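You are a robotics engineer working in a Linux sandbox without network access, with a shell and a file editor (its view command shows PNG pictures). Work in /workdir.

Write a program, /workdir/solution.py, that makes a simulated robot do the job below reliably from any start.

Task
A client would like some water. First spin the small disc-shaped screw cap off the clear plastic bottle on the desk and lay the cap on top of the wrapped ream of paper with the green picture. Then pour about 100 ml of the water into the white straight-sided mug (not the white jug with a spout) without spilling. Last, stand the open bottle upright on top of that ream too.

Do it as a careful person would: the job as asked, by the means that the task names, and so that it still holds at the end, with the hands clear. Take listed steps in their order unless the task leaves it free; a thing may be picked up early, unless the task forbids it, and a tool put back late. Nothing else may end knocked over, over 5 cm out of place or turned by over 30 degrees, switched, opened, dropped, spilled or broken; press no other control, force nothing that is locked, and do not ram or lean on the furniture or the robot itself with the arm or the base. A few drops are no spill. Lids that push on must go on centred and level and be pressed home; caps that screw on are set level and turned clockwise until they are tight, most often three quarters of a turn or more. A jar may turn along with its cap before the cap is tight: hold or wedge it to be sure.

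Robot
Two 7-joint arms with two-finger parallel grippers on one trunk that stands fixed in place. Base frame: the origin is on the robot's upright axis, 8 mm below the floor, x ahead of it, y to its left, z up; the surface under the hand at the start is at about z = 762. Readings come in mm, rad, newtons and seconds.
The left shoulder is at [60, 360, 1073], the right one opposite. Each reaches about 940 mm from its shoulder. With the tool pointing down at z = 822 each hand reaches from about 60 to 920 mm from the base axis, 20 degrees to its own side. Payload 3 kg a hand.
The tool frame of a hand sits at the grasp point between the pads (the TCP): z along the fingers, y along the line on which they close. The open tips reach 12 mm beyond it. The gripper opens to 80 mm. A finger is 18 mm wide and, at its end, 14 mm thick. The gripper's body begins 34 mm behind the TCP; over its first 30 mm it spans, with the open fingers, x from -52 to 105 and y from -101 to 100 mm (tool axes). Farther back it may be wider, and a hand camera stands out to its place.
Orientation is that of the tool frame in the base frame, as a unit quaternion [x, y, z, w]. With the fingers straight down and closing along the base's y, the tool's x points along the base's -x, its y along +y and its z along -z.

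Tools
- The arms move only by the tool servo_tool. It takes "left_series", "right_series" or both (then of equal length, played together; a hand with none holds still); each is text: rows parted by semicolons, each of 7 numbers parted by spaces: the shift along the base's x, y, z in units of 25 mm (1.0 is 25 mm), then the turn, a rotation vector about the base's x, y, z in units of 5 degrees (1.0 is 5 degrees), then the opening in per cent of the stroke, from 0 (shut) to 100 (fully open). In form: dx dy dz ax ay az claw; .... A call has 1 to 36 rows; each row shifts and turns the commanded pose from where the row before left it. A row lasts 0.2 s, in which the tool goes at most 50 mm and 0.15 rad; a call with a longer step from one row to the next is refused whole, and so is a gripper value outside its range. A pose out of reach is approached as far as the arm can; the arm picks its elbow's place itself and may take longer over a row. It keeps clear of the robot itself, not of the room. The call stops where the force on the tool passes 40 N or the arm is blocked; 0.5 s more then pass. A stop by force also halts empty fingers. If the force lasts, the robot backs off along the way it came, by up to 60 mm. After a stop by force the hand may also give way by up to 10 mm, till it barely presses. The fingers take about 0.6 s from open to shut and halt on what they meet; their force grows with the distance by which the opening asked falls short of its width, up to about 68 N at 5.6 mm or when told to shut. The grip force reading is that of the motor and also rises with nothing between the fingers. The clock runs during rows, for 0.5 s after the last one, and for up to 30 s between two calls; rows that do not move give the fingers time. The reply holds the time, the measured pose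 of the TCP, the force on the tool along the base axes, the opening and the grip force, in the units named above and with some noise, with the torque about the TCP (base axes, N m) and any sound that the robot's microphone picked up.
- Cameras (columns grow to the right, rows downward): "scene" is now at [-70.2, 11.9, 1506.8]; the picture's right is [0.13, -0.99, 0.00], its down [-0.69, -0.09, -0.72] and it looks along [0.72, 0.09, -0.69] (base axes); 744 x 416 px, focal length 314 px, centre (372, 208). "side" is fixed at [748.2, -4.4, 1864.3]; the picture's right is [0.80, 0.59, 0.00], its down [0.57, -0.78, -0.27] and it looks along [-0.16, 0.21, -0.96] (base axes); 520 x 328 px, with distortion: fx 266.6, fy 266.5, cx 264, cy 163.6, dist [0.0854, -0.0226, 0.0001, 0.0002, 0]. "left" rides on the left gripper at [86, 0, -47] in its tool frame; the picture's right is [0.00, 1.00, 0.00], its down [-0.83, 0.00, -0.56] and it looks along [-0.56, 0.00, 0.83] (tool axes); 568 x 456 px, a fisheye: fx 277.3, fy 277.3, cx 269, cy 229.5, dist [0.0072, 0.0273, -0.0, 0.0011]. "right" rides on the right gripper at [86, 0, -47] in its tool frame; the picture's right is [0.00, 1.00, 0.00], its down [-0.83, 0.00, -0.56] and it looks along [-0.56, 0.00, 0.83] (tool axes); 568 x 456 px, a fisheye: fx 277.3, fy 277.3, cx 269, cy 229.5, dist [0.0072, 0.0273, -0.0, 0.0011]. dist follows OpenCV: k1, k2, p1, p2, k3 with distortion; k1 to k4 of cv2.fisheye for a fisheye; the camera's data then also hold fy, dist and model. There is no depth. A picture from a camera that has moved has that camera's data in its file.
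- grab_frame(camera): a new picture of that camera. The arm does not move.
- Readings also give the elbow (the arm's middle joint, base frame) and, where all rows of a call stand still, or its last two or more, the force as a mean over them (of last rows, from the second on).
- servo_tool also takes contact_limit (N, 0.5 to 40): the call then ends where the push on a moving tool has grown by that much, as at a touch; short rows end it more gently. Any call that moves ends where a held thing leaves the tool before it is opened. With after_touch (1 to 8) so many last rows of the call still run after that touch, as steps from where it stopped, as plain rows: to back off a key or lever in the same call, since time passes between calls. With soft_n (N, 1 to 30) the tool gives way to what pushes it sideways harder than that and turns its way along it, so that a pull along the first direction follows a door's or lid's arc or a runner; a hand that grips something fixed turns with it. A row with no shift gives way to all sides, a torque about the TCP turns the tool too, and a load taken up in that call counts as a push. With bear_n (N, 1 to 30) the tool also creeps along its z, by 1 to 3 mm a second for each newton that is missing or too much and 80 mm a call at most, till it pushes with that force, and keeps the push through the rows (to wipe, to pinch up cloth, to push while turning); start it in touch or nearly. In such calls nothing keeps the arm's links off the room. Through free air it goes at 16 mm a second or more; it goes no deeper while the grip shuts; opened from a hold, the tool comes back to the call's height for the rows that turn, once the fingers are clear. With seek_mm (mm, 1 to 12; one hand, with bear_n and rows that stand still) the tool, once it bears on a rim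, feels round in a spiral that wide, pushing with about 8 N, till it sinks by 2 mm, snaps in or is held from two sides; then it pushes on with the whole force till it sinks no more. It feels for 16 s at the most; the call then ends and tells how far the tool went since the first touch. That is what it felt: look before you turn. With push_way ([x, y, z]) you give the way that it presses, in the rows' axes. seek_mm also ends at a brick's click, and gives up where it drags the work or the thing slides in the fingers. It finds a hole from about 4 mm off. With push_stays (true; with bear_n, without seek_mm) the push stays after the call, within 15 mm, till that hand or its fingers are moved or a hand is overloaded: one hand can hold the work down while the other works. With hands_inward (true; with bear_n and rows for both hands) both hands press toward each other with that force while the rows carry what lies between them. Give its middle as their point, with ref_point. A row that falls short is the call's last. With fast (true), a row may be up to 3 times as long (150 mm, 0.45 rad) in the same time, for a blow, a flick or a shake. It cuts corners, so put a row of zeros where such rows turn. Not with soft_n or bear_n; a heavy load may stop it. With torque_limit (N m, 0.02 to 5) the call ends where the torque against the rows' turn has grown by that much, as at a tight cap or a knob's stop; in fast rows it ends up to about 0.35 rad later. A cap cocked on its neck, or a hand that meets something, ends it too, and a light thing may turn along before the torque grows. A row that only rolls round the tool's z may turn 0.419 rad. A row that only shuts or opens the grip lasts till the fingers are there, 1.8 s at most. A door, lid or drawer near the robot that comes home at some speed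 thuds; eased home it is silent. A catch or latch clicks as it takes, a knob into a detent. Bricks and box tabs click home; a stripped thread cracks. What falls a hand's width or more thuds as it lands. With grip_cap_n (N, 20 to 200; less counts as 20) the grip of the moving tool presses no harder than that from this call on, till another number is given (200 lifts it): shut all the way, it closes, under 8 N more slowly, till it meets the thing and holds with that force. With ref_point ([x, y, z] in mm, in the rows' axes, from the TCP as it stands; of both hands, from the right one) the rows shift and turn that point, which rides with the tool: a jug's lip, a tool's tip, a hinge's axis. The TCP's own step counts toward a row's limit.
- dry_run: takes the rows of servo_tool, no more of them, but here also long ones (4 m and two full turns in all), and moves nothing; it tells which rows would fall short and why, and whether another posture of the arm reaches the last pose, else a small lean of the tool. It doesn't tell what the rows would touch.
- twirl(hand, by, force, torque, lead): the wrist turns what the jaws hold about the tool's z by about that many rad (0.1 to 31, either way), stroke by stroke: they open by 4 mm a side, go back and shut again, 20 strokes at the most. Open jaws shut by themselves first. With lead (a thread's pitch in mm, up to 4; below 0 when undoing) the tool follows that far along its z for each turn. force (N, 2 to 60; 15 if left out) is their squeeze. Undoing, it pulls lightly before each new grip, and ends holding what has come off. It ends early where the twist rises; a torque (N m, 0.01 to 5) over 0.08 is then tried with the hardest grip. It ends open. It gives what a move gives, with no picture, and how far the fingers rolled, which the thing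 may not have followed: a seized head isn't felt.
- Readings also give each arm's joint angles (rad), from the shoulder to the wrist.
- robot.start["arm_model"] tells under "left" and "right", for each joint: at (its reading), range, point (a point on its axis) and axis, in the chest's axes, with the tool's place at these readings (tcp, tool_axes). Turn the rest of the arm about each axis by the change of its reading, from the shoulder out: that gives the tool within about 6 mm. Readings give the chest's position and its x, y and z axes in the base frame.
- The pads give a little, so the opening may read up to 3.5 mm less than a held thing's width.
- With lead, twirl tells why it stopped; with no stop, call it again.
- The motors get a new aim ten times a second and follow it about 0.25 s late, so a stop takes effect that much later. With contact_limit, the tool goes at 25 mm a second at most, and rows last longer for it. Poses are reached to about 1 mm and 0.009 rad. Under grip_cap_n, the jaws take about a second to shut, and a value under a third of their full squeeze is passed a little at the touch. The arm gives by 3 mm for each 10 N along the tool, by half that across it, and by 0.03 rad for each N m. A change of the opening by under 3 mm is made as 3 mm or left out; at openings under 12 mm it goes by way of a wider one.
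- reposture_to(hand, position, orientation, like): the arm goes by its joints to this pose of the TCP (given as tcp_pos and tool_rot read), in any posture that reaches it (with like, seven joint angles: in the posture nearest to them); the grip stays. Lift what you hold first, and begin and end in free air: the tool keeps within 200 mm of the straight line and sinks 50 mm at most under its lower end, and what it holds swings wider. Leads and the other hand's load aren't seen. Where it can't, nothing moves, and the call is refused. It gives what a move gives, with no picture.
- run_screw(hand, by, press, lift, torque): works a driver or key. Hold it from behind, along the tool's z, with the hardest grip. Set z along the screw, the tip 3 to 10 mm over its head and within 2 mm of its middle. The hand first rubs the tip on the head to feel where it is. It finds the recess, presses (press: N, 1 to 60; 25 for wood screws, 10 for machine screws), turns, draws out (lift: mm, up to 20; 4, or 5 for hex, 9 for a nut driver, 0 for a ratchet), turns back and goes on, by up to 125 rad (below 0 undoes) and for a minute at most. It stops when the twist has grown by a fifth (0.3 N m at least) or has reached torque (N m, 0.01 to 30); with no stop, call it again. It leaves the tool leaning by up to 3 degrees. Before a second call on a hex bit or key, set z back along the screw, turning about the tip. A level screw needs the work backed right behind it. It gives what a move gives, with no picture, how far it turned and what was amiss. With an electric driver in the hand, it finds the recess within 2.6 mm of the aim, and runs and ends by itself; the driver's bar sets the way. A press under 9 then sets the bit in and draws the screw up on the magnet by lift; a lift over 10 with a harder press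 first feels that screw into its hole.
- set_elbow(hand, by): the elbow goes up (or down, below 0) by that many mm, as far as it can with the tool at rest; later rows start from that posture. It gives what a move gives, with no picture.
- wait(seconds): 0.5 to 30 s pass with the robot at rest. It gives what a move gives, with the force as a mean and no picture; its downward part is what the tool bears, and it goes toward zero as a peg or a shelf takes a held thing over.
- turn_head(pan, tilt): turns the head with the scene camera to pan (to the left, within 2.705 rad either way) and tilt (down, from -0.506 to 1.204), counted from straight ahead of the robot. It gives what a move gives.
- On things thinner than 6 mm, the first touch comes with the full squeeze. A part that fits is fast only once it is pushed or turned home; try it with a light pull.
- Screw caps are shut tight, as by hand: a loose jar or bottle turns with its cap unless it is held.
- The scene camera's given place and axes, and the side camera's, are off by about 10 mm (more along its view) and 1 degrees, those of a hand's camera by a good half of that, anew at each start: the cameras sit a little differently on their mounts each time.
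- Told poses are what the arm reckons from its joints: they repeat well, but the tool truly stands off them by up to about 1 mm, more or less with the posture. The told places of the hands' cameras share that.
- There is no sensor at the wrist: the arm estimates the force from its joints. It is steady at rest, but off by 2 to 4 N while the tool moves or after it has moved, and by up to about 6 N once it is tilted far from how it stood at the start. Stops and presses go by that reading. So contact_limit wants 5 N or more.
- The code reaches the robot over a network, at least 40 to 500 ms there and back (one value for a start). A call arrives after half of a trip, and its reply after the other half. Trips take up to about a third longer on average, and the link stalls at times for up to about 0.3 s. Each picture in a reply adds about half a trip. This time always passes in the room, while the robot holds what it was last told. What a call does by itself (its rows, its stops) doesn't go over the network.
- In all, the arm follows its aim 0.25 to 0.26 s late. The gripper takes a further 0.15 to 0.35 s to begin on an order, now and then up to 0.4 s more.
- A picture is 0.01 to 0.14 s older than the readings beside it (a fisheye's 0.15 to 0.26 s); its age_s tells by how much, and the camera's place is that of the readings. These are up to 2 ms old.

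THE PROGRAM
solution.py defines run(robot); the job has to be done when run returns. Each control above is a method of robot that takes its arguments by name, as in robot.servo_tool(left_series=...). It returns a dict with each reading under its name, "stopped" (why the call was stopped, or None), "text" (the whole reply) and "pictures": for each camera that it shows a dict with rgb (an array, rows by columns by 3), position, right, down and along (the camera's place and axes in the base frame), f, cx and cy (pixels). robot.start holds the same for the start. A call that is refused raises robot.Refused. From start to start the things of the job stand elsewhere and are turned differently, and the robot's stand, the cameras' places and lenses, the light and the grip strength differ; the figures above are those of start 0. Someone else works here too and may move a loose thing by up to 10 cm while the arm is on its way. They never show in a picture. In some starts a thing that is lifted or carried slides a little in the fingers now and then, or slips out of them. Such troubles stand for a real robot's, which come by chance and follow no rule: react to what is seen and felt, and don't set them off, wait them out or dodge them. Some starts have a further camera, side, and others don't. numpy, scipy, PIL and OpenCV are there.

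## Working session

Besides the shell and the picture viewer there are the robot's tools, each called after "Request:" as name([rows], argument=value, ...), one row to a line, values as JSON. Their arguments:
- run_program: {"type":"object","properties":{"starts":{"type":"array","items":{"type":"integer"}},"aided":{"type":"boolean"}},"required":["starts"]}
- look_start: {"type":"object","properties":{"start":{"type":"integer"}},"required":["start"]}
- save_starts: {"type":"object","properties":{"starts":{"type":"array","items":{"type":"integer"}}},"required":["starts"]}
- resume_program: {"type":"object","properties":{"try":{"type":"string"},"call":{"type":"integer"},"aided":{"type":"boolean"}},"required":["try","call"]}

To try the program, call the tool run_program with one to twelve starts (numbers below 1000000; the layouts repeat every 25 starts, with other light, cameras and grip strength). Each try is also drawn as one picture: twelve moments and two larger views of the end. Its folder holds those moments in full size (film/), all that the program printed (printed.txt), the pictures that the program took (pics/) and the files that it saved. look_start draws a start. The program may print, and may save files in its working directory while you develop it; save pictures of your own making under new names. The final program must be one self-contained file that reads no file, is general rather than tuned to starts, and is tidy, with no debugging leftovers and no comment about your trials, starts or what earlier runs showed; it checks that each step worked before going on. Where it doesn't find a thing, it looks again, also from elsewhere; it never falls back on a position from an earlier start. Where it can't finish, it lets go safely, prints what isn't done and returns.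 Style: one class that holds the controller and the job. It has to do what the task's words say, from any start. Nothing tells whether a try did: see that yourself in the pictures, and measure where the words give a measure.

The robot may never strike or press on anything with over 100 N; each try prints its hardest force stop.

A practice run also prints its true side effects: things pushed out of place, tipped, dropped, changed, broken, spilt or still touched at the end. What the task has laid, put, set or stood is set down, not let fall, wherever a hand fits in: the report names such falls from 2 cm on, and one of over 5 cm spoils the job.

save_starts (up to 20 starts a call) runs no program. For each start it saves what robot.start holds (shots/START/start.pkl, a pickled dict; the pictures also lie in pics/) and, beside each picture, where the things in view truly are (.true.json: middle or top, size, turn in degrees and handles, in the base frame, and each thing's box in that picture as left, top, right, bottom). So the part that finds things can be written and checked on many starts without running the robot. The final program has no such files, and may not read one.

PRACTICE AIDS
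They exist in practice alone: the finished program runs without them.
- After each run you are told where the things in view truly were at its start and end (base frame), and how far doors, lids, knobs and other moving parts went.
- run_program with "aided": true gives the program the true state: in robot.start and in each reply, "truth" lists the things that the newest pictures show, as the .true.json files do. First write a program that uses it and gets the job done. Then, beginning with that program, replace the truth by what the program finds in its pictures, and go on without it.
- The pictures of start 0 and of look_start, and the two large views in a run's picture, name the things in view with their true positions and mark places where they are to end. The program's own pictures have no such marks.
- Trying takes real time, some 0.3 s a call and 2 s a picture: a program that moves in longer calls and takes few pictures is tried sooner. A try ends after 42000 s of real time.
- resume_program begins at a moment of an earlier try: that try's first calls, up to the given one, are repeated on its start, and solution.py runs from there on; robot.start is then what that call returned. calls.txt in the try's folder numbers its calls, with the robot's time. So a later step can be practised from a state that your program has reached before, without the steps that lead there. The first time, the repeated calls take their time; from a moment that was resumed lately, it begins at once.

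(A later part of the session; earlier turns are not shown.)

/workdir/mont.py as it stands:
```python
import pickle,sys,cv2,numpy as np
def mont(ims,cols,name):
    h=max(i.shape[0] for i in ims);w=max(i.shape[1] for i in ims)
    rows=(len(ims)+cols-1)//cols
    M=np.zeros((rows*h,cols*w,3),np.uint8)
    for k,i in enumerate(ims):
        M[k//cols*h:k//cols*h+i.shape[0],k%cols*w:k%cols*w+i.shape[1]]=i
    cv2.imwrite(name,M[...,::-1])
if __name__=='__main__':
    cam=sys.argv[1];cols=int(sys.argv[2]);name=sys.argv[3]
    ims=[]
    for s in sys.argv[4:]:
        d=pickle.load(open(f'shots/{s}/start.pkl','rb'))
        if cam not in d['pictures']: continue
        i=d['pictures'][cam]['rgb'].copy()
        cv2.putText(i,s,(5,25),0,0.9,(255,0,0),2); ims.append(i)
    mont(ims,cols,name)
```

```bash
cd /workdir && wc main.py && cat main.py
```

```text
  825  4941 43306 main.py
"""Open the water bottle, pour about 100 ml into the mug, and leave cap and bottle on the ream.

One arm, the worker, looks, unscrews, pours and places. The other one, the helper, holds the
bottle while the worker deals with the cap. The water is dosed by the rise of the level in the mug.

Lengths are in mm and angles in degrees, except for rotation vectors. A pose is a pair of a
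position and a matrix of axes. The place of the bottle or the mug is the middle of its foot.
"""
import itertools

import cv2
import numpy as np
from scipy.optimize import least_squares
from scipy.spatial.transform import Rotation

UP = np.array([0.0, 0.0, 1.0])

WANTED_ML = 100
REAM_HALF = np.array([150.0, 106.0])
REAM_HEIGHT = 52
MUG_HEIGHT = 95
MUG_BORE_RADIUS = 34.7
CAP_HEIGHT = 12
SPOUT_RADIUS = 12.5

# Heights above the foot of the bottle.
HELPER_GRASP = 60
POUR_GRASP = 118
LABEL_TOP = 147
FLANGE = 185
SPOUT = 198
CARRY_GRASP = 198
CAP_TOP = 201
TWIST_GRASP = 202


def heading(azimuth):
    return np.array([np.cos(np.radians(azimuth)), np.sin(np.radians(azimuth)), 0.0])


def rotation(vector):
    return Rotation.from_rotvec(vector).as_matrix()


def turn_between(start, end):
    return Rotation.from_matrix(end @ start.T).as_rotvec()


def tool_axes(azimuth, pitch):
    """Fingers along the azimuth, camera on top, then pitched down."""
    ahead, cos, sin = heading(azimuth), np.cos(np.radians(pitch)), np.sin(np.radians(pitch))
    x, z = ahead * sin + UP * cos, ahead * cos - UP * sin
    return np.column_stack([x, np.cross(z, x), z])


def ramp(value, zero, one):
    return np.clip((value - zero) / (one - zero), 0, 1)


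def circle(radius, height, count, start=0, end=360):
    """A level circle or arc as an outline: short strokes, each given by its two ends."""
    angle = np.radians(start + (np.arange(count) + 0.5) / count * (end - start))[:, None] + [0, 0.01]
    return np.stack([radius * np.cos(angle), radius * np.sin(angle), np.full_like(angle, height)], -1)


def level_grid(height, step, near=None):
    """Places at one height: all that the arms can reach, or those round a given place."""
    (x, y), (dx, dy) = ((740, 0), (440, 750)) if near is None else (near[:2], (320, 320))
    xs, ys = np.meshgrid(x + np.arange(-dx, dx, step), y + np.arange(-dy, dy, step), indexing="ij")
    return np.stack([xs, ys, np.full(xs.shape, float(height))], -1)


def project(view, points):
    x, y, z = np.moveaxis((points - view["eye"]) @ view["axes"], -1, 0)
    off_axis = np.hypot(x, y) + 1e-9
    angle = np.arctan2(off_axis, z)
    if view.get("model") == "fisheye":
        radius = angle * np.polyval([*view["dist"][::-1], 1], angle ** 2)
    else:
        radius = np.tan(np.minimum(angle, 1.4))
    scale = view["f"] * radius / off_axis
    return np.stack([view["cx"] + scale * x, view["cy"] + scale * y], -1)


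def sample(image, pixels):
    """Interpolated values of an image at an array of pixels; zero outside the image."""
    count = pixels.size // 2
    table = np.resize(pixels.astype(np.float32), (count // 1024 + 1, 1024, 2))
    values = cv2.remap(image, table, None, cv2.INTER_LINEAR).reshape(table.size // 2, -1)
    return values[:count].reshape(pixels.shape[:-1] + image.shape[2:])


def colour_share(views, colour, points):
    """The share of the points (last but one axis) that show a colour, where the views see them."""
    total, seen = 0, 0.1 * len(views)
    for view in views:
        pixels = project(view, points)
        total = total + sample(view[colour], pixels).mean(-1)
        seen = seen + sample(view["seen"], pixels).mean(-1)
    return total / seen


def edge_share(views, outline, blur):
    """How much of an outline runs along edges in the views, from 0 to 1."""
    total, seen = 0, 0.1 * len(views)
    for view in views:
        if blur not in view["edges"]:
            smooth = cv2.GaussianBlur(np.log(view["rgb"].astype(np.float32) + 25), (0, 0), blur)
            dv, du = np.gradient(smooth * np.hypot(blur, 1), axis=(0, 1))
            products = [(du * du).sum(2), (du * dv).sum(2), (dv * dv).sum(2)]
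            view["edges"][blur] = np.dstack(products + [view["seen"]]).astype(np.float32)
        start, end = np.moveaxis(project(view, outline), -2, 0)
        u, v = np.moveaxis(end - start, -1, 0)
        uu, uv, vv, visible = np.moveaxis(sample(view["edges"][blur], start), -1, 0)
        along = np.clip((uu * u * u + 2 * uv * u * v + vv * v * v) / (u * u + v * v + 1e-12), 0, uu + vv)
        strength = np.maximum(np.sqrt(uu + vv - along) - 2 * np.sqrt(along), 0)
        total = total + (visible * strength / (strength + 0.06)).mean(-1)
        seen = seen + visible.mean(-1)
    return total / seen


def fit_edges(views, outline_at, guess, span, blur=2.0):
    """Search round a guess, coarse to fine, for the parameters whose outline fits the views best."""
    random = np.random.default_rng(0)
    best, span = np.array([guess], float), np.array(span, float)
    for level, sharpness in enumerate(np.geomspace(blur, 0.8, 5)):
        count = 750 if level else 3000
        steps = random.uniform(-1, 1, (count, len(span))) * span
        tries = np.vstack([best, random.choice(best, count) + steps])
        scores = edge_share(views, outline_at(tries), sharpness)
        best = tries[np.argsort(-scores)[:24 >> level]]
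        span = span * (0.45 if level else 0.25)
    return best[0], scores.max()


def fit_place(views, outline, guess, span, least):
    """Where an upright thing with this outline is, or None if it fits nowhere round the guess."""
    place, score = fit_edges(views, lambda places: places[:, None, None] + outline, guess, span)
    return place if score >= least else None


MUG_RIM = np.vstack([circle(39.6, MUG_HEIGHT, 48), circle(35.8, MUG_HEIGHT, 32)])
LOOSE_CAP = circle(15.6, CAP_HEIGHT, 40)
FITTED_CAP = circle(15.6, CAP_TOP, 48)
LABEL_EDGE = circle(27.7, LABEL_TOP, 40)
FLANGE_EDGES = np.vstack([circle(15.9, FLANGE - 0.5, 16, 83, 277), circle(12.3, FLANGE + 1, 10, 105, 255),
                          circle(12.3, FLANGE - 0.5, 8, -70, 70), circle(15.9, FLANGE + 1, 8, -80, 80)])
# A hand that points along x squeezes the bottle along y; the flange is as that hand's camera sees it.
SQUEEZE = np.array([1, 0.89, 1])
HELD_OPEN_BOTTLE = np.vstack([FLANGE_EDGES, LABEL_EDGE]) * SQUEEZE


class WaterJob:
    """Drives the robot and does the job. A step that fails raises RuntimeError."""

    def __init__(self, robot):
        self.robot = robot
        self.readings = dict(robot.start)
        self.aim = {hand: self.pose(hand) for hand in ("left", "right")}
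        self.opening = {"left": 100, "right": 100}
        self.assign_arms("left")
        self.camera_error = np.zeros(6)     # shift and turn of the worker's camera on its mount
        self.white = None                   # the colour of white paper in that camera
        self.desk = 762.0                   # nominal until it is measured
        self.bottle = self.mug = None       # their places on the desk
        self.ream = None                    # the middle of its top, and its axes
        self.cap_on_ream = None             # the place of the laid cap, in the ream's axes
        self.holder = None                  # the hand that bears the bottle
        self.hold = None                    # the bottle's foot and axis in that hand's tool frame
        self.holds_cap = False
        self.to_do = ["unscrew the cap", "lay the cap on the ream", "pour 100 ml into the mug",
                      "stand the bottle on the ream"]

    # Arms

    def assign_arms(self, worker):
        self.worker, self.helper, self.side = ("left", "right", 1) if worker == "left" else ("right", "left", -1)

    def sided(self, x, y, z):
        """A vector whose y counts toward the worker's side."""
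        return np.array([x, y * self.side, z], float)

    def from_shoulder(self, hand, place):
        """Level distance and azimuth of a place, or of an array of places, from a shoulder."""
        x, y = place[..., 0] - 60, place[..., 1] - (360 if hand == "left" else -360)
        return np.hypot(x, y), np.degrees(np.arctan2(y, x))

    def from_above(self, place, most_lean):
        """Axes for the worker's hand over a place; it leans outward to reach far places."""
        distance, azimuth = self.from_shoulder(self.worker, place)
        return tool_axes(azimuth + 180, 90 + np.clip((distance - 765) / 3, 0, most_lean))

    def note(self, reply):
        self.readings.update(reply)
        return reply

    def pose(self, hand):
        return (np.array(self.readings[hand + "_tcp_pos"], float),
                Rotation.from_quat(self.readings[hand + "_tool_rot"]).as_matrix())

    def series(self, hand, poses):
        rows = [[*(end - start) / 25, *np.degrees(turn_between(start_axes, end_axes)) / 5, self.opening[hand]]
                for (start, start_axes), (end, end_axes) in zip([self.aim[hand], *poses], poses)]
        return {hand + "_series": ";".join(" ".join(f"{value:.4f}" for value in row) for row in rows)}

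    def reaches(self, hand, poses):
        return "would fall short" not in self.robot.dry_run(**self.series(hand, poses))["text"]

    def follow(self, hand, poses, **options):
        """Go through the poses, one a row. Returns why the hand was stopped, or None."""
        for first in range(0, len(poses), 36):
            part = poses[first:first + 36]
            stopped = self.note(self.robot.servo_tool(**self.series(hand, part), **options))["stopped"]
            self.aim[hand] = self.pose(hand) if stopped else part[-1]
            if stopped:
                return stopped
        return None

    def move(self, hand, *stations, step=45.0, turn=0.14, **options):
        """Ease from station to station and come to rest; raises if the hand doesn't arrive."""
        poses = []
        for (start, start_axes), (end, end_axes) in zip([self.aim[hand], *stations], stations):
            angle = turn_between(start_axes, end_axes)
            rows = 1.5 * max(np.linalg.norm(end - start) / step, np.linalg.norm(angle) / turn, 1)
            time = np.linspace(0, 1, int(np.ceil(rows)) + 1)[1:]
            poses += [(start + part * (end - start), rotation(part * angle) @ start_axes)
                      for part in time * time * (3 - 2 * time)]
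        stopped = self.follow(hand, poses + poses[-1:] * 2, **options)
        (position, axes), (goal, goal_axes) = self.pose(hand), stations[-1]
        if stopped or np.linalg.norm(goal - position) > 10 or np.linalg.norm(turn_between(axes, goal_axes)) > 0.08:
            self.aim[hand] = position, axes
            raise RuntimeError(f"the {hand} hand did not arrive: {stopped or 'out of reach'}")

    def shift(self, hand, offset, **options):
        position, axes = self.aim[hand]
        self.move(hand, (position + offset, axes), **options)

    def lower_to_touch(self, hand, pose):
        """Set a held thing down where it should touch at the given pose; raises if nothing bears it."""
        position, axes = pose
        self.move(hand, (position + 9 * UP, axes), step=20, turn=0.08)
        for _ in range(3):
            above = self.aim[hand][0][2] - position[2]
            descent = [(position + height * UP, axes) for height in np.arange(above - 1, -12, -1)]
            if not self.follow(hand, descent, contact_limit=6):
                raise RuntimeError("nothing was felt under the hand")
            if self.aim[hand][0][2] - position[2] < 5:
                return

    def grips(self, hand, width):
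        return abs(self.readings[hand + "_grip_width"] - width) < 7

    def grip(self, hand, width, force):
        """Shut the fingers with a limited force; raises if they don't meet something of that width."""
        self.opening[hand] = 0
        self.follow(hand, [self.aim[hand]] * 5, grip_cap_n=force)
        if not self.grips(hand, width):
            raise RuntimeError(f"the {hand} hand has no proper grip")

    def release(self, hand, opening=100):
        self.opening[hand] = opening
        self.follow(hand, [self.aim[hand]] * 2)

    # Pictures

    def picture(self, camera):
        return self.note(self.robot.grab_frame(camera=camera))["pictures"][camera]

    @staticmethod
    def paper_white(pictures):
        pixels = np.vstack([cv2.blur(picture["rgb"], (3, 3))[:400].reshape(-1, 3) for picture in pictures])
        pixels = pixels[pixels.max(1) < 248]
        return np.median(pixels[pixels.min(1) >= np.percentile(pixels.min(1), 97)], axis=0)

    def view(self, picture, hand_hidden=True):
        """A picture with its corrected camera pose, a mask of what it sees and maps of its colours."""
        axes = np.column_stack([picture["right"], picture["down"], picture["along"]])
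        logs = np.log(cv2.GaussianBlur(picture["rgb"], (0, 0), 0.8) / self.white + 0.04)
        light, red, blue = logs[..., 1], logs[..., 0] - logs[..., 1], logs[..., 2] - logs[..., 1]
        seen = np.ones(light.shape)
        if picture.get("model") == "fisheye" and hand_hidden:
            seen = cv2.circle(0 * seen, (int(picture["cx"]), int(picture["cy"])), 318, 1, -1)
            seen[405:] = seen[290:, 30:190] = seen[290:, 355:530] = 0
            if self.opening[self.worker] == 0:
                seen[280 if self.grips(self.worker, 31) else 225:, 150:395] = 0
        grey = ramp(np.hypot(red, 0.6 * blue), 0.25, 0.12)
        maps = {"seen": 1, "grey": grey, "white": grey * ramp(light, -0.7, -0.3),
                "violet": ramp(blue, 0.12, 0.35) * ramp(abs(red - 0.05), 0.3, 0.18),
                "green": ramp(red, -0.02, -0.1) * ramp(blue, -0.15, -0.35) * ramp(light, -1.3, -0.9)}
        return {**picture, **{name: (share * seen).astype(np.float32) for name, share in maps.items()},
                "eye": picture["position"] + axes @ self.camera_error[:3],
                "axes": axes @ rotation(self.camera_error[3:]), "edges": {}}

    def look(self, *stations, **options):
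        """The view of the worker's camera, after going through the stations if there are any."""
        if stations:
            self.move(self.worker, *stations, **options)
        return self.view(self.picture(self.worker))

    def seek(self, name, find, near, pose, **options):
        """Look for a thing round its last place, from a pose and, failing that, from elsewhere."""
        position, axes = pose
        views = []
        for offset in ((0, 0, 0), (-20, -70, 60), (-90, -20, 90), (0, -140, 90)):
            views.append(self.look((position + self.sided(*offset), axes), **options))
            found = find(views[-2:], near)
            if found is not None:
                return found
        raise RuntimeError(f"the {name} was not found")

    def features(self, view):
        """Features of a view as if seen from straight above: their places, rays and descriptors."""
        grid = level_grid(self.desk + 15, 1.25)
        pixels = project(view, grid).astype(np.float32)
        plan = cv2.remap(cv2.cvtColor(view["rgb"], cv2.COLOR_RGB2GRAY), pixels, None, cv2.INTER_CUBIC,
< truncated lines 318-547 >
... squeezed_label]), foot, (12, 14, 14), 0.25)
        if foot is None:
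            raise RuntimeError("the cap is not seen on the bottle")
        self.take_over(self.helper, foot)
        self.move(self.worker, (foot + (TWIST_GRASP + 25) * UP, down), (foot + TWIST_GRASP * UP, down), step=15)
        self.grip(self.worker, 31, 40)
        wrist = self.readings[self.worker + "_joint angles"][6]
        reply = self.note(self.robot.twirl(hand=self.worker, by=-14, force=30, torque=1.5, lead=-3))
        self.aim[self.worker] = self.pose(self.worker)
        self.holds_cap = "come off" in (reply["stopped"] or "") and self.grips(self.worker, 31)
        try:
            if not self.holds_cap:
                self.release(self.worker)
            self.shift(self.worker, 40 * UP, step=10)
        finally:
            self.unwind_wrist(wrist)
        if not self.holds_cap:
            raise RuntimeError("the cap has not come off")
        self.to_do.remove("unscrew the cap")

    def unwind_wrist(self, reading):
        """Roll the worker's hand back till its last joint has this reading."""
        model = self.robot.start["arm_model"][self.worker]
        sense = np.sign(np.dot(model["axis"][6], model["tool_axes"][2]))
        roll = sense * (reading - self.readings[self.worker + "_joint angles"][6])
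        position, axes = self.aim[self.worker]
        self.move(self.worker, *[(position, axes @ rotation(part * roll * UP)) for part in (0.5, 1)])

    def park_helper(self):
        self.move(self.helper, (self.sided(450, -330, self.desk + 190), tool_axes(65 * self.side, 0)), step=30)

    def update_ream(self, ream):
        """Take a new sighting of the ream, its axes turned the same way round as before."""
        middle, axes = ream
        flipped = axes[:, 0] @ self.ream[1][:, 0] < 0
        self.ream = middle, axes * [-1, -1, 1] if flipped else axes

    def confirm_ream(self, view):
        """Raise if a closer look shows that the ream is no longer where it was seen."""
        middle, ream = self.ream[0], self.find_ream([view], self.ream[0])
        if ream is not None and np.linalg.norm(ream[0] - middle) > 25:
            self.update_ream(ream)
            raise RuntimeError("the ream has moved")

    def spots_on_ream(self, hand):
        """Places for the cap and the bottle: apart, well inside the edges and within easy reach."""
        middle, axes = self.ream
        spots = np.array([[u, v, 0] for u in range(-100, 101, 10) for v in range(-55, 56, 11)], float)
        caps = spots if self.cap_on_ream is None else self.cap_on_ream[None]

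        def cost(local, easy_reach, margin):
            distance = self.from_shoulder(hand, middle + local @ axes.T)[0]
            to_edge = (REAM_HALF - abs(local[:, :2])).min(1)
            return np.maximum(0, distance - easy_reach) + 2 * np.maximum(0, margin - to_edge) + 0.02 * distance

        crowded = np.linalg.norm(caps[:, None] - spots, axis=2) < 80
        total = (cost(caps, 760, 55)[:, None] + cost(spots, 790, 85) + 0.05 * np.linalg.norm(spots, axis=1)
                 + 1e4 * crowded)
        cap, bottle = np.unravel_index(total.argmin(), total.shape)
        return middle + axes @ caps[cap], middle + axes @ spots[bottle]

    def pick_up_cap(self, overview):
        self.release(self.worker)
        cap = self.seek("cap", self.find_loose_cap, (self.ream[0] + self.station) / 2, overview)
        axes = self.from_above(cap, 20)
        cap = self.seek("cap", self.find_loose_cap, cap, (cap + 110 * UP, axes))
        self.opening[self.worker] = 70
        self.move(self.worker, (cap + 60 * UP, axes))
        self.move(self.worker, (cap + 17 * UP, axes), step=4, contact_limit=8)
        self.grip(self.worker, 31, 40)
        self.holds_cap = True
        self.shift(self.worker, 110 * UP, step=20)

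    def lay_cap(self):
        self.park_helper()
        self.rise(self.worker, self.desk + 170)
        spot = self.spots_on_ream(self.worker)[0]
        overview = (spot + 260 * UP - 20 * heading(self.from_shoulder(self.worker, spot)[1]),
                    self.from_above(spot, 20))
        self.update_ream(self.seek("ream", self.find_ream, self.ream[0], overview))
        self.holds_cap = self.grips(self.worker, 31)
        if not self.holds_cap:
            self.pick_up_cap(overview)
        spot = self.spots_on_ream(self.worker)[0]
        axes = self.from_above(spot, 20)
        self.confirm_ream(self.look((spot + 100 * UP, axes)))
        cap_below_tool = -axes[2, 2] * (TWIST_GRASP + CAP_HEIGHT - CAP_TOP) + 16 * abs(axes[2, 0])
        self.lower_to_touch(self.worker, (spot + cap_below_tool * UP, axes))
        self.release(self.worker, 70)
        self.holds_cap = False
        self.opening[self.worker] = 100
        view = self.look((spot + 70 * UP, axes))
        self.confirm_ream(view)
        cap = fit_place([view], LOOSE_CAP, spot, (15, 15, 0), 0.12)
        if cap is None:
            raise RuntimeError("the cap is not seen where it was laid")
        self.cap_on_ream = (cap - self.ream[0]) @ self.ream[1]
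        self.to_do.remove("lay the cap on the ream")

    def rise(self, hand, height):
        if self.aim[hand][0][2] < height:
            self.shift(hand, (height - self.aim[hand][0][2]) * UP, step=30)

    def take_from_helper(self):
        """Take the open bottle from the side, so high that the camera looks over its neck."""
        axes = tool_axes(-90 * self.side, 0)
        if np.linalg.norm(turn_between(self.aim[self.worker][1], axes)) > 0.2:
            self.park_helper()
            self.rise(self.worker, self.desk + 270)
            self.move(self.worker, (self.sided(560, 200, 1080), tool_axes(-100 * self.side, 90)))
        self.release(self.worker)
        self.move(self.worker, (self.station + self.sided(0, 120, 125), axes))
        self.move(self.helper, (self.station + self.sided(0, -3, HELPER_GRASP), tool_axes(90 * self.side, 0)), step=30)
        views = [self.look(), self.look((self.station + self.sided(0, 62, 150), axes))]
        outline = HELD_OPEN_BOTTLE @ rotation(self.side * np.pi / 2 * UP)
        foot = fit_place(views, outline, self.held_foot(), (8, 16, 20), 0.25)
        if foot is None:
            raise RuntimeError("the open bottle is not seen in the helper's hand")
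        grasp = foot + POUR_GRASP * UP - 3 * axes[:, 2]
        self.move(self.worker, (grasp - 55 * axes[:, 2], axes), (grasp, axes), step=12)
        # The squeezes of both hands add up on the thin plastic, so they are light while both hold it.
        self.grip(self.helper, 57, 20)
        self.grip(self.worker, 57, 20)
        self.take_over(self.worker, foot)
        self.release(self.helper)
        self.grip(self.worker, 57, 40)

    def withdraw_helper(self):
        self.move(self.helper, (self.station + self.sided(0, -85, HELPER_GRASP), self.aim[self.helper][1]), step=20)
        self.park_helper()

    def bottle_pose(self, azimuth, tilt, place, height=0, out=0):
        """The holder's pose that tilts the bottle toward the azimuth and puts one point of it at a place.

        That point lies at a height above the bottle's foot, and out from its axis toward the azimuth.
        """
        foot, axis = self.hold
        axes = tool_axes(azimuth, tilt + np.degrees(np.arctan2(-axis[2], axis[0])))
        return place - axes @ (foot + height * axis + out * np.cross(axis, [0, 1, 0])), axes

    def over_mug(self, azimuth, tilt, height, back=10, aside=0):
        """The pose with the bottle's lip at a height over the rim, and back or aside from the rim's middle."""
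        lip = (self.mug + (MUG_HEIGHT + height) * UP - back * heading(azimuth)
               + aside * heading(azimuth - 90 * self.side))
        return self.bottle_pose(azimuth, tilt, lip, SPOUT, SPOUT_RADIUS)

    def pouring_pose(self, azimuth, tilt):
        """The lip as low as the bottle's shoulder allows, so that the stream doesn't splash."""
        return self.over_mug(azimuth, tilt, 11.5 + 0.5 * (90 - tilt))

    def choose_azimuth(self, place, inward_angles, poses_at):
        """The first azimuth, turned inward from the line of the holder's arm, at which it reaches the poses."""
        outward = self.from_shoulder(self.holder, place)[1]
        for angle in inward_angles:
            azimuth = outward - angle if self.holder == "left" else outward + angle
            if self.reaches(self.holder, poses_at(azimuth)):
                return azimuth
        raise RuntimeError("the place is out of reach")

    def inspect_mug(self, azimuth):
        """Look past the bottle's neck into the mug; update the mug's place and the hold, and return the content."""
        self.move(self.worker, self.over_mug(azimuth, 66, 60, aside=35), step=20, turn=0.08)
        picture = self.picture(self.worker)
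        self.measure_hold(picture)
        view = self.view(picture)
        mug = fit_place([view], MUG_RIM, self.mug, (12, 12, 6), 0.3)
        if mug is None:
            raise RuntimeError("the mug is not under the bottle")
        self.mug = mug
        return self.measure_mug_content(view)

    def pour_dash(self, azimuth, peak):
        """Tip the bottle briskly to the peak tilt and back: a slow trickle would spray."""
        self.move(self.worker, self.pouring_pose(azimuth, 77), step=18, turn=0.06)
        tilts = [82, 86, (86 + peak) / 2, peak, peak, peak, *np.linspace(peak, 80, 4), 77, 75, 75]
        stopped = self.follow(self.worker, [self.pouring_pose(azimuth, tilt) for tilt in tilts])
        if stopped:
            self.move(self.worker, self.pouring_pose(azimuth, 66))

    def pour(self, contents, peaks):
        """Pour dash by dash. The lists keep the mug's content before each dash and that dash's peak tilt."""
        self.rise(self.worker, self.desk + 230)
        azimuth = self.choose_azimuth(self.mug, (65, 80, 50, 95), lambda azimuth: [
            self.over_mug(azimuth, 50, 160, 80), self.pouring_pose(azimuth, 77), self.pouring_pose(azimuth, 106)])
        self.mug = self.seek("mug", self.find_mug, self.mug, self.over_mug(azimuth, 50, 160, 80, 35),
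                             step=30, turn=0.08)
        while True:
            content = self.inspect_mug(azimuth)
            missing = WANTED_ML - (content - contents[0] if contents else 0)
            if missing < 8 or len(peaks) == 6:
                break
            # A dash repeated at the same tilt gives about 58% as much; each degree more adds about 6.3 ml.
            peak = peaks[-1] + (missing - 0.58 * (content - contents[-1])) / 6.3 if peaks else 95
            contents.append(content)
            peaks.append(np.clip(peak, 87, 103))
            self.pour_dash(azimuth, peaks[-1])
        print(f"Poured about {WANTED_ML - missing:.0f} ml.")
        if abs(missing) < 20:
            self.to_do.remove("pour 100 ml into the mug")

    def put_bottle_down(self, azimuth, spot):
        hand = self.holder
        self.lower_to_touch(hand, self.bottle_pose(azimuth, 0, spot))
        self.release(hand)
        self.holder = None
        self.shift(hand, -80 * self.aim[hand][1][:, 2], step=15)

    def standing_azimuth(self, spot):
        return self.choose_azimuth(spot, (55, 45, 35, 65, 25), lambda azimuth: [
            self.bottle_pose(azimuth, 0, spot + offset) for offset in (80 * UP, -10 * UP, -80 * heading(azimuth))])

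    def stand_bottle(self):
        self.rise(self.worker, self.desk + 260)
        azimuth = self.standing_azimuth(self.spots_on_ream(self.worker)[1])
        overview = self.ream[0] + 250 * UP - 150 * heading(azimuth) + 140 * heading(azimuth - 90 * self.side)
        self.update_ream(self.seek("ream", self.find_ream, self.ream[0], (overview, tool_axes(azimuth, 40)),
                                   step=30, turn=0.08))
        spot = self.spots_on_ream(self.worker)[1]
        azimuth = self.standing_azimuth(spot)
        self.move(self.worker, self.bottle_pose(azimuth, 30, spot + 70 * UP - 130 * heading(azimuth)),
                  step=30, turn=0.08)
        picture = self.picture(self.worker)
        self.confirm_ream(self.view(picture))
        self.measure_hold(picture)
        self.move(self.worker, self.bottle_pose(azimuth, 0, spot + 40 * UP), step=25, turn=0.08)
        self.put_bottle_down(azimuth, spot)
        standing = fit_place([self.look()], LABEL_EDGE, spot, (20, 20, 6), 0.2)
        if standing is not None:
            self.to_do.remove("stand the bottle on the ream")
        self.shift(self.worker, 80 * UP - 40 * heading(azimuth))

    # The whole job

    def attempt(self, step, *arguments):
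        """Do a step, up to three times while the bottle stays in the same hand. Returns whether it worked."""
        holder = self.holder
        for _ in range(3):
            try:
                step(*arguments)
                return True
            except (RuntimeError, self.robot.Refused) as trouble:
                print(f"Trouble in {step.__name__.replace('_', ' ')}: {trouble}.")
            if self.holder and self.readings[self.holder + "_grip_width"] < 20:
                self.holder = None
            if self.holder != holder:
                break
        return False

    def let_go(self):
        """Put down what the hands still hold: the cap on the ream, the bottle there or where it stood."""
        if self.holds_cap:
            spot = self.spots_on_ream(self.worker)[0]
            self.move(self.worker, (spot + 120 * UP, self.from_above(spot, 20)))
            self.follow(self.worker, [(spot + height * UP, self.aim[self.worker][1]) for height in range(118, -45, -2)],
                        contact_limit=6)
            self.release(self.worker, 70)
            self.holds_cap = False
        if self.holder == self.helper:
            self.rise(self.worker, 1150)
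            self.move(self.worker, (self.sided(430, 330, 1150), self.aim[self.worker][1]))
        if self.holder:
            by_cap = abs(self.hold[1][2]) > 0.7
            spot = self.bottle if by_cap else self.spots_on_ream(self.holder)[1]
            azimuth = self.from_shoulder(self.holder, spot)[1] + 180 if by_cap else self.standing_azimuth(spot)
            self.move(self.holder, self.bottle_pose(azimuth, 0, spot + 120 * UP), step=25, turn=0.08)
            self.put_bottle_down(azimuth, spot)

    def run(self):
        steps = (self.choose_worker, self.survey, self.fetch_bottle, self.pass_to_helper, self.unscrew_cap)
        if all(self.attempt(step) for step in steps):
            self.attempt(self.lay_cap)
            if not self.holds_cap and self.attempt(self.take_from_helper) and self.attempt(self.withdraw_helper):
                self.attempt(self.pour, [], [])
                if self.holder:
                    self.attempt(self.stand_bottle)
        self.attempt(self.let_go)
        print("Not done: " + "; ".join(self.to_do) + "." if self.to_do else "The job is done.")


def run(robot):
    WaterJob(robot).run()
```

```bash
cd /workdir && cat wrap.py solution.py mp.py && ls && ls runs
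```

```text
"""Development wrapper: runs main.py with logging; the job itself never sees the truth."""
import sys,time,pickle,os,traceback
import numpy as np
import main as M
np.set_printoptions(precision=2,suppress=True,linewidth=250)
class Proxy:
    def __init__(s,r):
        s.r=r; s.Refused=r.Refused; s.truth={}; s.n=0; s.c=0; s.state={}; s.log=open('log.txt','w'); s.t0=time.time(); s.start=s.take(r.start); s.job=None
    def P(s,*a): print(*a,file=s.log,flush=True)
    def take(s,o):
        o=dict(o)
        for t in o.pop('truth',None) or []:
            old=s.truth.get(t['name'])
            if old and t['name'] in('mug','paper ream') and np.linalg.norm(np.subtract(old['centre'],t['centre']))>3: s.P('MOVED',t['name'],old['centre'],t['centre'])
            s.truth[t['name']]=t
        s.state.update({k:v for k,v in o.items() if k!='pictures'}); return o
    def where(s):
        f=sys._getframe(); st=[]
        while f: st.append(f.f_code.co_name); f=f.f_back
        return st[st.index('attempt')-1] if 'attempt' in st else '?'
    def __getattr__(s,name):
        def call(**kw):
            s.c+=1; o=s.take(getattr(s.r,name)(**kw)); S=s.state; pre=f"{s.c} {s.where()} t={S['time']} rt={time.time()-s.t0:.0f}"
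            if name=='servo_tool':
                h='left' if 'left_series' in kw else 'right'
                s.P(pre,h[0],np.round(S[h+'_tcp_pos'],1),'q',np.array(S[h+'_joint angles']),'F',S[h+'_contact_force'],'w',S[h+'_grip_width'],S[h+'_finger_force'],('STOP '+o['stopped'][:110]) if o['stopped'] else '')
            elif name=='grab_frame':
                s.n+=1; c=kw['camera']; j=s.job
                pickle.dump(dict(pic=o['pictures'][c],truth=s.truth,state=dict(S),job={k:v for k,v in j.__dict__.items() if k not in('robot','readings') and not callable(v)}),open(f"f{s.n:03d}_{c}_{s.where().replace('_','')}.pkl",'wb'))
                T=s.truth; s.P(pre,'pic',s.n,*[f"{k[-6:]}={T[k]['centre']}/{T[k].get('tilt')}" for k in('water bottle','lid') if k in T])
            elif name=='dry_run': s.P(pre,'dry',o['text'][:150])
            else: s.P(pre,name,o['text'].split('\n')[-3:] if name=='twirl' else '')
            return o
        return call
def go(robot,pour=True,prep=None):
    p=Proxy(robot); fe=M.fit_edges
    def fit(views,f,guess,span,blur=2.):
        x,sc=fe(views,f,guess,span,blur); fr=sys._getframe(1); fr=fr.f_back if fr.f_code.co_name=='fit_place' else fr
        p.P('   fit',fr.f_code.co_name,f'{sc:.2f}',x,'d',x-np.array(guess)); return x,sc
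    M.fit_edges=fit
    j=M.WaterJob(p); p.job=j
    def spy(name,show):
        f=getattr(j,name)
        def g(*a,**k): r=f(*a,**k); p.P('   '+name,*show(r,a)); return r
        g.__name__=name; setattr(j,name,g)
    spy('calibrate',lambda r,a:(j.camera_error[:3],np.degrees(j.camera_error[3:]),j.desk,p.truth.get('mug',{}).get('foot_top_z')))
    spy('find_ream',lambda r,a:(None,) if r is None else (r[0],np.degrees(np.arctan2(r[1][1,0],r[1][0,0])).round(),p.truth.get('paper ream',{}).get('centre'),p.truth.get('paper ream',{}).get('yaw')))
    if not pour:
        n=[0]; mm=j.measure_mug_content
        def dash(az,peak): n[0]+=1
        j.pour_dash=dash; j.measure_mug_content=lambda v:mm(v)+100*n[0]
    spy('measure_mug_content',lambda r,a:(round(r,1),)); spy('pour_dash',lambda r,a:a)
    pr=print
    M.print=lambda *a:(pr(*a),p.P('PRINT',*a))
    if prep: prep(j,p)
    j.run()
import sys; sys.path.insert(0,'/workdir')
import wrap
def run(robot): wrap.go(robot,pour=False)
import sys,cv2,glob,os,pickle
from mont import mont
# usage: mp.py cols scale files...
cols=int(sys.argv[1]);sc=float(sys.argv[2]);ims=[]
for f in sys.argv[3:]:
    i=pickle.load(open(f,'rb'))['pic']['rgb'] if f.endswith('pkl') else cv2.imread(f)[...,::-1]
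    i=cv2.resize(i,None,fx=sc,fy=sc,interpolation=cv2.INTER_AREA if sc<1 else cv2.INTER_CUBIC)
    cv2.putText(i,f.split('start')[-1][:-4],(5,18),0,0.55,(255,0,0),2); ims.append(i)
mont(ims,cols,'v/a.png')
__pycache__
c1.py
c2.py
c3.py
c4.py
dev.py
f1.py
f2.py
g1.py
g2.py
g3.py
g4.py
g5.py
g6.py
g7.py
main.py
mont.py
mp.py
off1.py
p2.py
per.py
pics
runs
shots
skel.py
solution.py
start0
summ.py
summ2.py
t1.py
t2.py
t3.py
v
vis.py
wrap.py
004_start0
005_start0
006_start0
007_start0
007_start1
007_start10
007_start11
007_start12
007_start13
007_start14
007_start2
007_start3
007_start4
007_start5
007_start9
008_start0
009_start0
010_start0
011_start108
011_start16
011_start17
011_start18
011_start23
011_start5
012_start17
013_start17
014_start17
015_start108
015_start131
015_start24
015_start28
015_start31
015_start32
015_start36
015_start39
015_start44
015_start46
015_start58
015_start83
```

```bash
cd /workdir && sed -n 312,552p main.py
```

```text
        """Features of a view as if seen from straight above: their places, rays and descriptors."""
        grid = level_grid(self.desk + 15, 1.25)
        pixels = project(view, grid).astype(np.float32)
        plan = cv2.remap(cv2.cvtColor(view["rgb"], cv2.COLOR_RGB2GRAY), pixels, None, cv2.INTER_CUBIC,
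                         borderMode=cv2.BORDER_REPLICATE)
        seen = cv2.erode(cv2.remap(view["seen"], pixels, None, cv2.INTER_NEAREST), np.ones((9, 9)))
        sift = cv2.SIFT_create(1500, contrastThreshold=0.02, enable_precise_upscale=True)
        upright = {point.pt: cv2.KeyPoint(*point.pt, point.size, 0, point.response, point.octave)
                   for point in sift.detect(plan, seen.astype(np.uint8)) if point.size < 25}
        if len(upright) < 2:
            raise RuntimeError("the hand camera shows nothing")
        points, descriptors = sift.compute(plan, list(upright.values()))
        places = grid[0, 0] + 1.25 * np.array([[point.pt[1], point.pt[0], 0] for point in points])
        rays = (places - view["eye"]) @ view["axes"]
        return places, rays / np.linalg.norm(rays, axis=1, keepdims=True), descriptors

    def calibrate(self, pictures):
        """Find how the camera sits on the hand, and the desk's height, from features in several pictures."""
        self.white, self.camera_error = self.paper_white(pictures), np.zeros(6)
        views = [self.view(picture) for picture in pictures]
        places, rays, descriptors = zip(*map(self.features, views))
        matches = []
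        for i, j in itertools.combinations(range(len(views)), 2):
            near = np.linalg.norm(places[i][:, None] - places[j], axis=2) < 90
            for pair in cv2.BFMatcher().knnMatch(descriptors[i], descriptors[j], 2, near.astype(np.uint8)):
                if len(pair) == 2 and pair[0].distance < min(250, 0.7 * pair[1].distance):
                    matches.append((i, j, rays[i][pair[0].queryIdx], rays[j][pair[0].trainIdx]))
        if len(matches) < 60:
            raise RuntimeError("the pictures of the desk have too little in common")
        first, second, first_rays, second_rays = map(np.array, zip(*matches))
        told_eyes, told_axes = (np.array([view[key] for view in views]) for key in ("eye", "axes"))
        # The unknowns, in units of their spread: the mount's error, then the arm's error in each view.
        spread = np.array([[6, 6, 12] + [0.012] * 3] + [[0.6] * 3 + [0.0015] * 3] * len(views))

        def cross_rays(unknowns):
            errors = unknowns.reshape(-1, 6) * spread
            errors = errors[0] + errors[1:]
            eyes = told_eyes + np.einsum("nij,nj->ni", told_axes, errors[:, :3])
            axes = told_axes @ rotation(errors[:, 3:])
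            a = np.einsum("nij,nj->ni", axes[first], first_rays)
            b = np.einsum("nij,nj->ni", axes[second], second_rays)
            base, normal = eyes[second] - eyes[first], np.cross(a, b)
            sine = np.linalg.norm(normal, axis=1)
            depth = (np.cross(base, b) * normal).sum(1) / sine ** 2
            miss_px = (base * normal).sum(1) / sine / np.maximum(depth, 200) * views[0]["f"]
            return eyes[first, 2] + depth * a[:, 2], miss_px

        def cost(unknowns, scale):
            miss = cross_rays(unknowns)[1] / scale
            return np.r_[np.sign(miss) * np.sqrt(np.log1p(miss ** 2)), unknowns]

        unknowns = np.zeros(spread.size)
        for scale in (4, 1.2, 0.5):
            unknowns = least_squares(cost, unknowns, args=(scale,), max_nfev=30).x
        self.camera_error = unknowns[:6] * spread[0]
        heights, misses = cross_rays(unknowns)
        desks = self.desk + np.arange(-25, 25, 0.25)
        above = heights[abs(misses) < 1, None] - desks
        votes = sum(np.sqrt(np.exp(-((above - level) / 3.5) ** 2).sum(0)) for level in (0, REAM_HEIGHT))
        self.desk = desks[votes.argmax()]

    # Finding things

    def find_ream(self, views, near=None):
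        """A white rectangle of the ream's size with green on it."""
        grid = level_grid(self.desk + REAM_HEIGHT, 4, near)
        green, white, seen = (colour_share(views, name, grid[:, :, None]) for name in ("green", "white", "seen"))
        wrapper = 2 * np.minimum(1, white + cv2.dilate(green, np.ones((3, 3)))) - seen
        offsets = np.dstack(np.mgrid[-220:221:4, -220:221:4])
        allowed = 1 if near is None else np.linalg.norm((grid - near)[..., :2], axis=2) < 140
        best, best_score = None, 0.7 if near is None else 0.35
        for turn in np.radians(np.arange(0, 180, 3)):
            axes = rotation(turn * UP)
            outside = (abs(offsets @ axes[:2, :2]) - REAM_HALF).max(2)
            top = ramp(outside, 2, -2)
            shape = cv2.filter2D(wrapper, -1, (2 * top - (outside < 30)) / top.sum(), borderType=cv2.BORDER_CONSTANT)
            printed = cv2.filter2D(green, -1, top / top.sum(), borderType=cv2.BORDER_CONSTANT)
            score = shape * ramp(printed, -0.01, 0.03) * allowed
            if score.max() > best_score:
                best, best_score = (grid.reshape(-1, 3)[score.argmax()], axes), score.max()
        return best

    def find_bottle(self, views, near=None):
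        """A violet label at the right height over the desk, with the cap over it."""
        places = level_grid(self.desk, 5, near).reshape(-1, 1, 3)
        label, beside = np.vstack([circle(29, 140, 12), circle(29, 125, 12)]), circle(55, 135, 16)
        score = colour_share(views, "violet", places + label[:, 0]) - colour_share(views, "violet", places + beside[:, 0])
        if score.max() < 0.12:
            return None
        return fit_place(views, np.vstack([FITTED_CAP, LABEL_EDGE]), places[score.argmax(), 0], (14, 14, 0), 0.25)

    def find_mug(self, views, near=None):
        """A round rim of the mug's size and height about a colourless opening; the jug's doesn't fit it."""
        places = level_grid(self.desk, 3, near).reshape(-1, 1, 3)
        places = places[colour_share(views, "grey", places + circle(22, MUG_HEIGHT, 4)[:, 0]) > 0.25]
        if not len(places):
            return None
        score = edge_share(views, places[:, None] + circle(39, MUG_HEIGHT, 32), 1.5)
        return fit_place(views, MUG_RIM, places[score.argmax(), 0], (6, 6, 4), 0.35)

    def find_loose_cap(self, views, near):
        """The cap on the ream, or else on the desk."""
        middle, axes = self.ream
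        places = level_grid(self.desk, 2, near).reshape(-1, 1, 3)
        on_ream = (abs((places[:, 0] - middle) @ axes)[:, :2] < REAM_HALF).all(1)
        places[on_ream] += REAM_HEIGHT * UP
        places = places[colour_share(views, "grey", places + circle(10, CAP_HEIGHT, 6)[:, 0]) > 0.6]
        if not len(places):
            return None
        score = edge_share(views, places[:, None] + LOOSE_CAP, 1.5)
        return fit_place(views, LOOSE_CAP, places[score.argmax(), 0], (3, 3, 0), 0.25)

    def measure_hold(self, picture):
        """Update how the open bottle sits in the worker's hand: it can slide and swivel between the pads."""
        def outline_at(holds):
            axes = rotation(holds[:, 3:] * [0, 1, 0]) @ tool_axes(0, 0).T
            in_tool = holds[:, None, None, :3] + np.einsum("hij,nej->hnei", axes, HELD_OPEN_BOTTLE - FLANGE * UP)
            return position + in_tool @ hand_axes.T

        (position, hand_axes), (foot, axis) = self.pose(self.worker), self.hold
        guess = [*(foot + FLANGE * axis) * [1, 0, 1], np.arctan2(-axis[2], axis[0])]
        views = [self.view(picture, hand_hidden=False)]
        for span, blur in (((10, 3, 8, 0.15), 3.5), ((25, 3, 20, 0.4), 6)):
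            hold, score = fit_edges(views, outline_at, guess, span, blur)
            if score > 0.28:
                axis = rotation([0, hold[3], 0])[:, 0]
                self.hold = hold[:3] - FLANGE * axis, axis
                return
        raise RuntimeError("the bottle is not seen in the hand")

    def measure_mug_content(self, view):
        """The volume up to the level in the mug, from the line where the dark liquid meets the far wall."""
        outward = circle(1, 0, 120)[:, 0]
        outward = outward[outward @ (self.mug - view["eye"]) > 0]
        levels = np.arange(6, MUG_HEIGHT - 8, 0.1)
        wall = self.mug + levels[:, None, None] * UP + MUG_BORE_RADIUS * outward
        light = cv2.GaussianBlur(view["rgb"].astype(np.float32).mean(2), (0, 0), 0.7)
        over, under = (sample(light, project(view, wall + side * outward)) for side in (0.8, -0.8))
        step = (over - under).mean(1)
        if step.max() < 10:
            raise RuntimeError("the level in the mug is not seen")
        return np.pi * MUG_BORE_RADIUS ** 2 * levels[step.argmax()] / 1000

    # The steps of the job

    def choose_worker(self):
        """Move both hands out of the head's view; the left arm works unless the ream is beyond its reach."""
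        for hand, y in (("right", -330), ("left", 330)):
            self.move(hand, (np.array([430.0, y, 1150]), self.aim[hand][1]))
        for pan in (-0.1, -0.6, 0.5):
            self.note(self.robot.turn_head(pan=pan, tilt=0.7))
            picture = self.picture("scene")
            self.white = self.paper_white([picture])
            ream = self.find_ream([self.view(picture)])
            if ream is not None:
                self.assign_arms("left" if self.from_shoulder("left", ream[0])[0] < 990 else "right")
                return

    def survey(self):
        """Look over the desk from several sides till the ream, the bottle and the mug are found."""
        pictures = []
        for x, y, z, azimuth, pitch in ((480, 300, 1120, 180, 110), (670, 260, 1100, 170, 62),
                                        (660, 120, 1100, -120, 60), (650, 280, 1120, 115, 80),
                                        (620, 330, 1170, 180, 85), (620, 0, 1170, 180, 85)):
            self.move(self.worker, (self.sided(x, y, z), tool_axes(azimuth * self.side, pitch)))
            pictures.append(self.picture(self.worker))
            if len(pictures) >= 4:
                self.calibrate(pictures)
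                views = [self.view(picture) for picture in pictures[-4:]]
                self.ream, self.bottle, self.mug = self.find_ream(views), self.find_bottle(views), self.find_mug(views)
                if all(thing is not None for thing in (self.ream, self.bottle, self.mug)):
                    return
        raise RuntimeError("the ream, the bottle and the mug were not all found")

    @property
    def station(self):
        """The place in free air, between the arms, where they pass the bottle."""
        return np.array([540, 0, self.desk + 130])

    def take_over(self, hand, foot):
        position, axes = self.aim[hand]
        self.holder, self.hold = hand, ((foot - position) @ axes, UP @ axes)

    def fetch_bottle(self):
        """Lift the bottle by its cap and bring it to the station."""
        waiting = self.station + self.sided(0, -200, HELPER_GRASP)
        if np.linalg.norm(self.aim[self.helper][0] - waiting) > 10:
            self.move(self.helper, (self.sided(480, -300, 1120), tool_axes(90 * self.side, 90)),
                      (waiting, tool_axes(90 * self.side, 0)))
        for height, back, step in ((100, 40, 45), (40, 0, 30)):
            over = self.bottle + (CARRY_GRASP + height) * UP
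            over -= back * heading(self.from_shoulder(self.worker, over)[1])
            self.bottle = self.seek("bottle", self.find_bottle, self.bottle,
                                    (over, self.from_above(self.bottle, 35)), step=step)
        grasp, axes = self.bottle + CARRY_GRASP * UP, self.from_above(self.bottle, 35)
        view = self.look((grasp + 35 * UP, axes), (grasp, axes), step=15)
        if fit_place([view], LABEL_EDGE, self.bottle, (5, 5, 3), 0.25) is None:
            self.shift(self.worker, 50 * UP)
            raise RuntimeError("the bottle is not between the fingers")
        try:
            self.grip(self.worker, 31, 40)
            self.take_over(self.worker, self.bottle)
            _, carry_azimuth = self.from_shoulder(self.worker, self.bottle)
            self.move(self.worker, (grasp + 130 * UP, axes),
                      (self.station + CARRY_GRASP * UP, rotation(-np.radians(carry_azimuth) * UP) @ axes), step=30)
        finally:
            if not self.grips(self.worker, 31):
                self.holder = None
                self.release(self.worker)
                self.shift(self.worker, 50 * UP)

    def pass_to_helper(self):
        hanging = fit_place([self.look()], LABEL_EDGE, self.station, (12, 3, 12), 0.2)
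        swing = 0 if hanging is None else 1.5 * (hanging - self.station) * [1, 0, 0]
        grasp, axes = self.station + swing + self.sided(0, -3, HELPER_GRASP), tool_axes(90 * self.side, 0)
        self.release(self.helper)
        self.move(self.helper, (grasp - 65 * axes[:, 2], axes))
        self.move(self.helper, (grasp, axes), step=12)
        self.grip(self.helper, 57, 30)
        self.take_over(self.helper, self.station + swing)
        self.release(self.worker)

    def held_foot(self):
        position, axes = self.aim[self.holder]
        return position + axes @ self.hold[0]

    def unscrew_cap(self):
        foot, down = self.held_foot(), tool_axes(180, 90)
        self.release(self.worker)
        self.move(self.worker, (foot + 245 * UP, self.aim[self.worker][1]), step=20)
        views = [self.look((foot + 245 * UP + 20 * heading(azimuth), tool_axes(azimuth, 90)))
                 for azimuth in (90 * self.side, 180)]
        squeezed_label = LABEL_EDGE * SQUEEZE @ rotation(np.pi / 2 * UP)
        foot = fit_place(views, np.vstack([FITTED_CAP, squeezed_label]), foot, (12, 14, 14), 0.25)
        if foot is None:
            raise RuntimeError("the cap is not seen on the bottle")
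        self.take_over(self.helper, foot)
        self.move(self.worker, (foot + (TWIST_GRASP + 25) * UP, down), (foot + TWIST_GRASP * UP, down), step=15)
        self.grip(self.worker, 31, 40)
        wrist = self.readings[self.worker + "_joint angles"][6]
        reply = self.note(self.robot.twirl(hand=self.worker, by=-14, force=30, torque=1.5, lead=-3))
```

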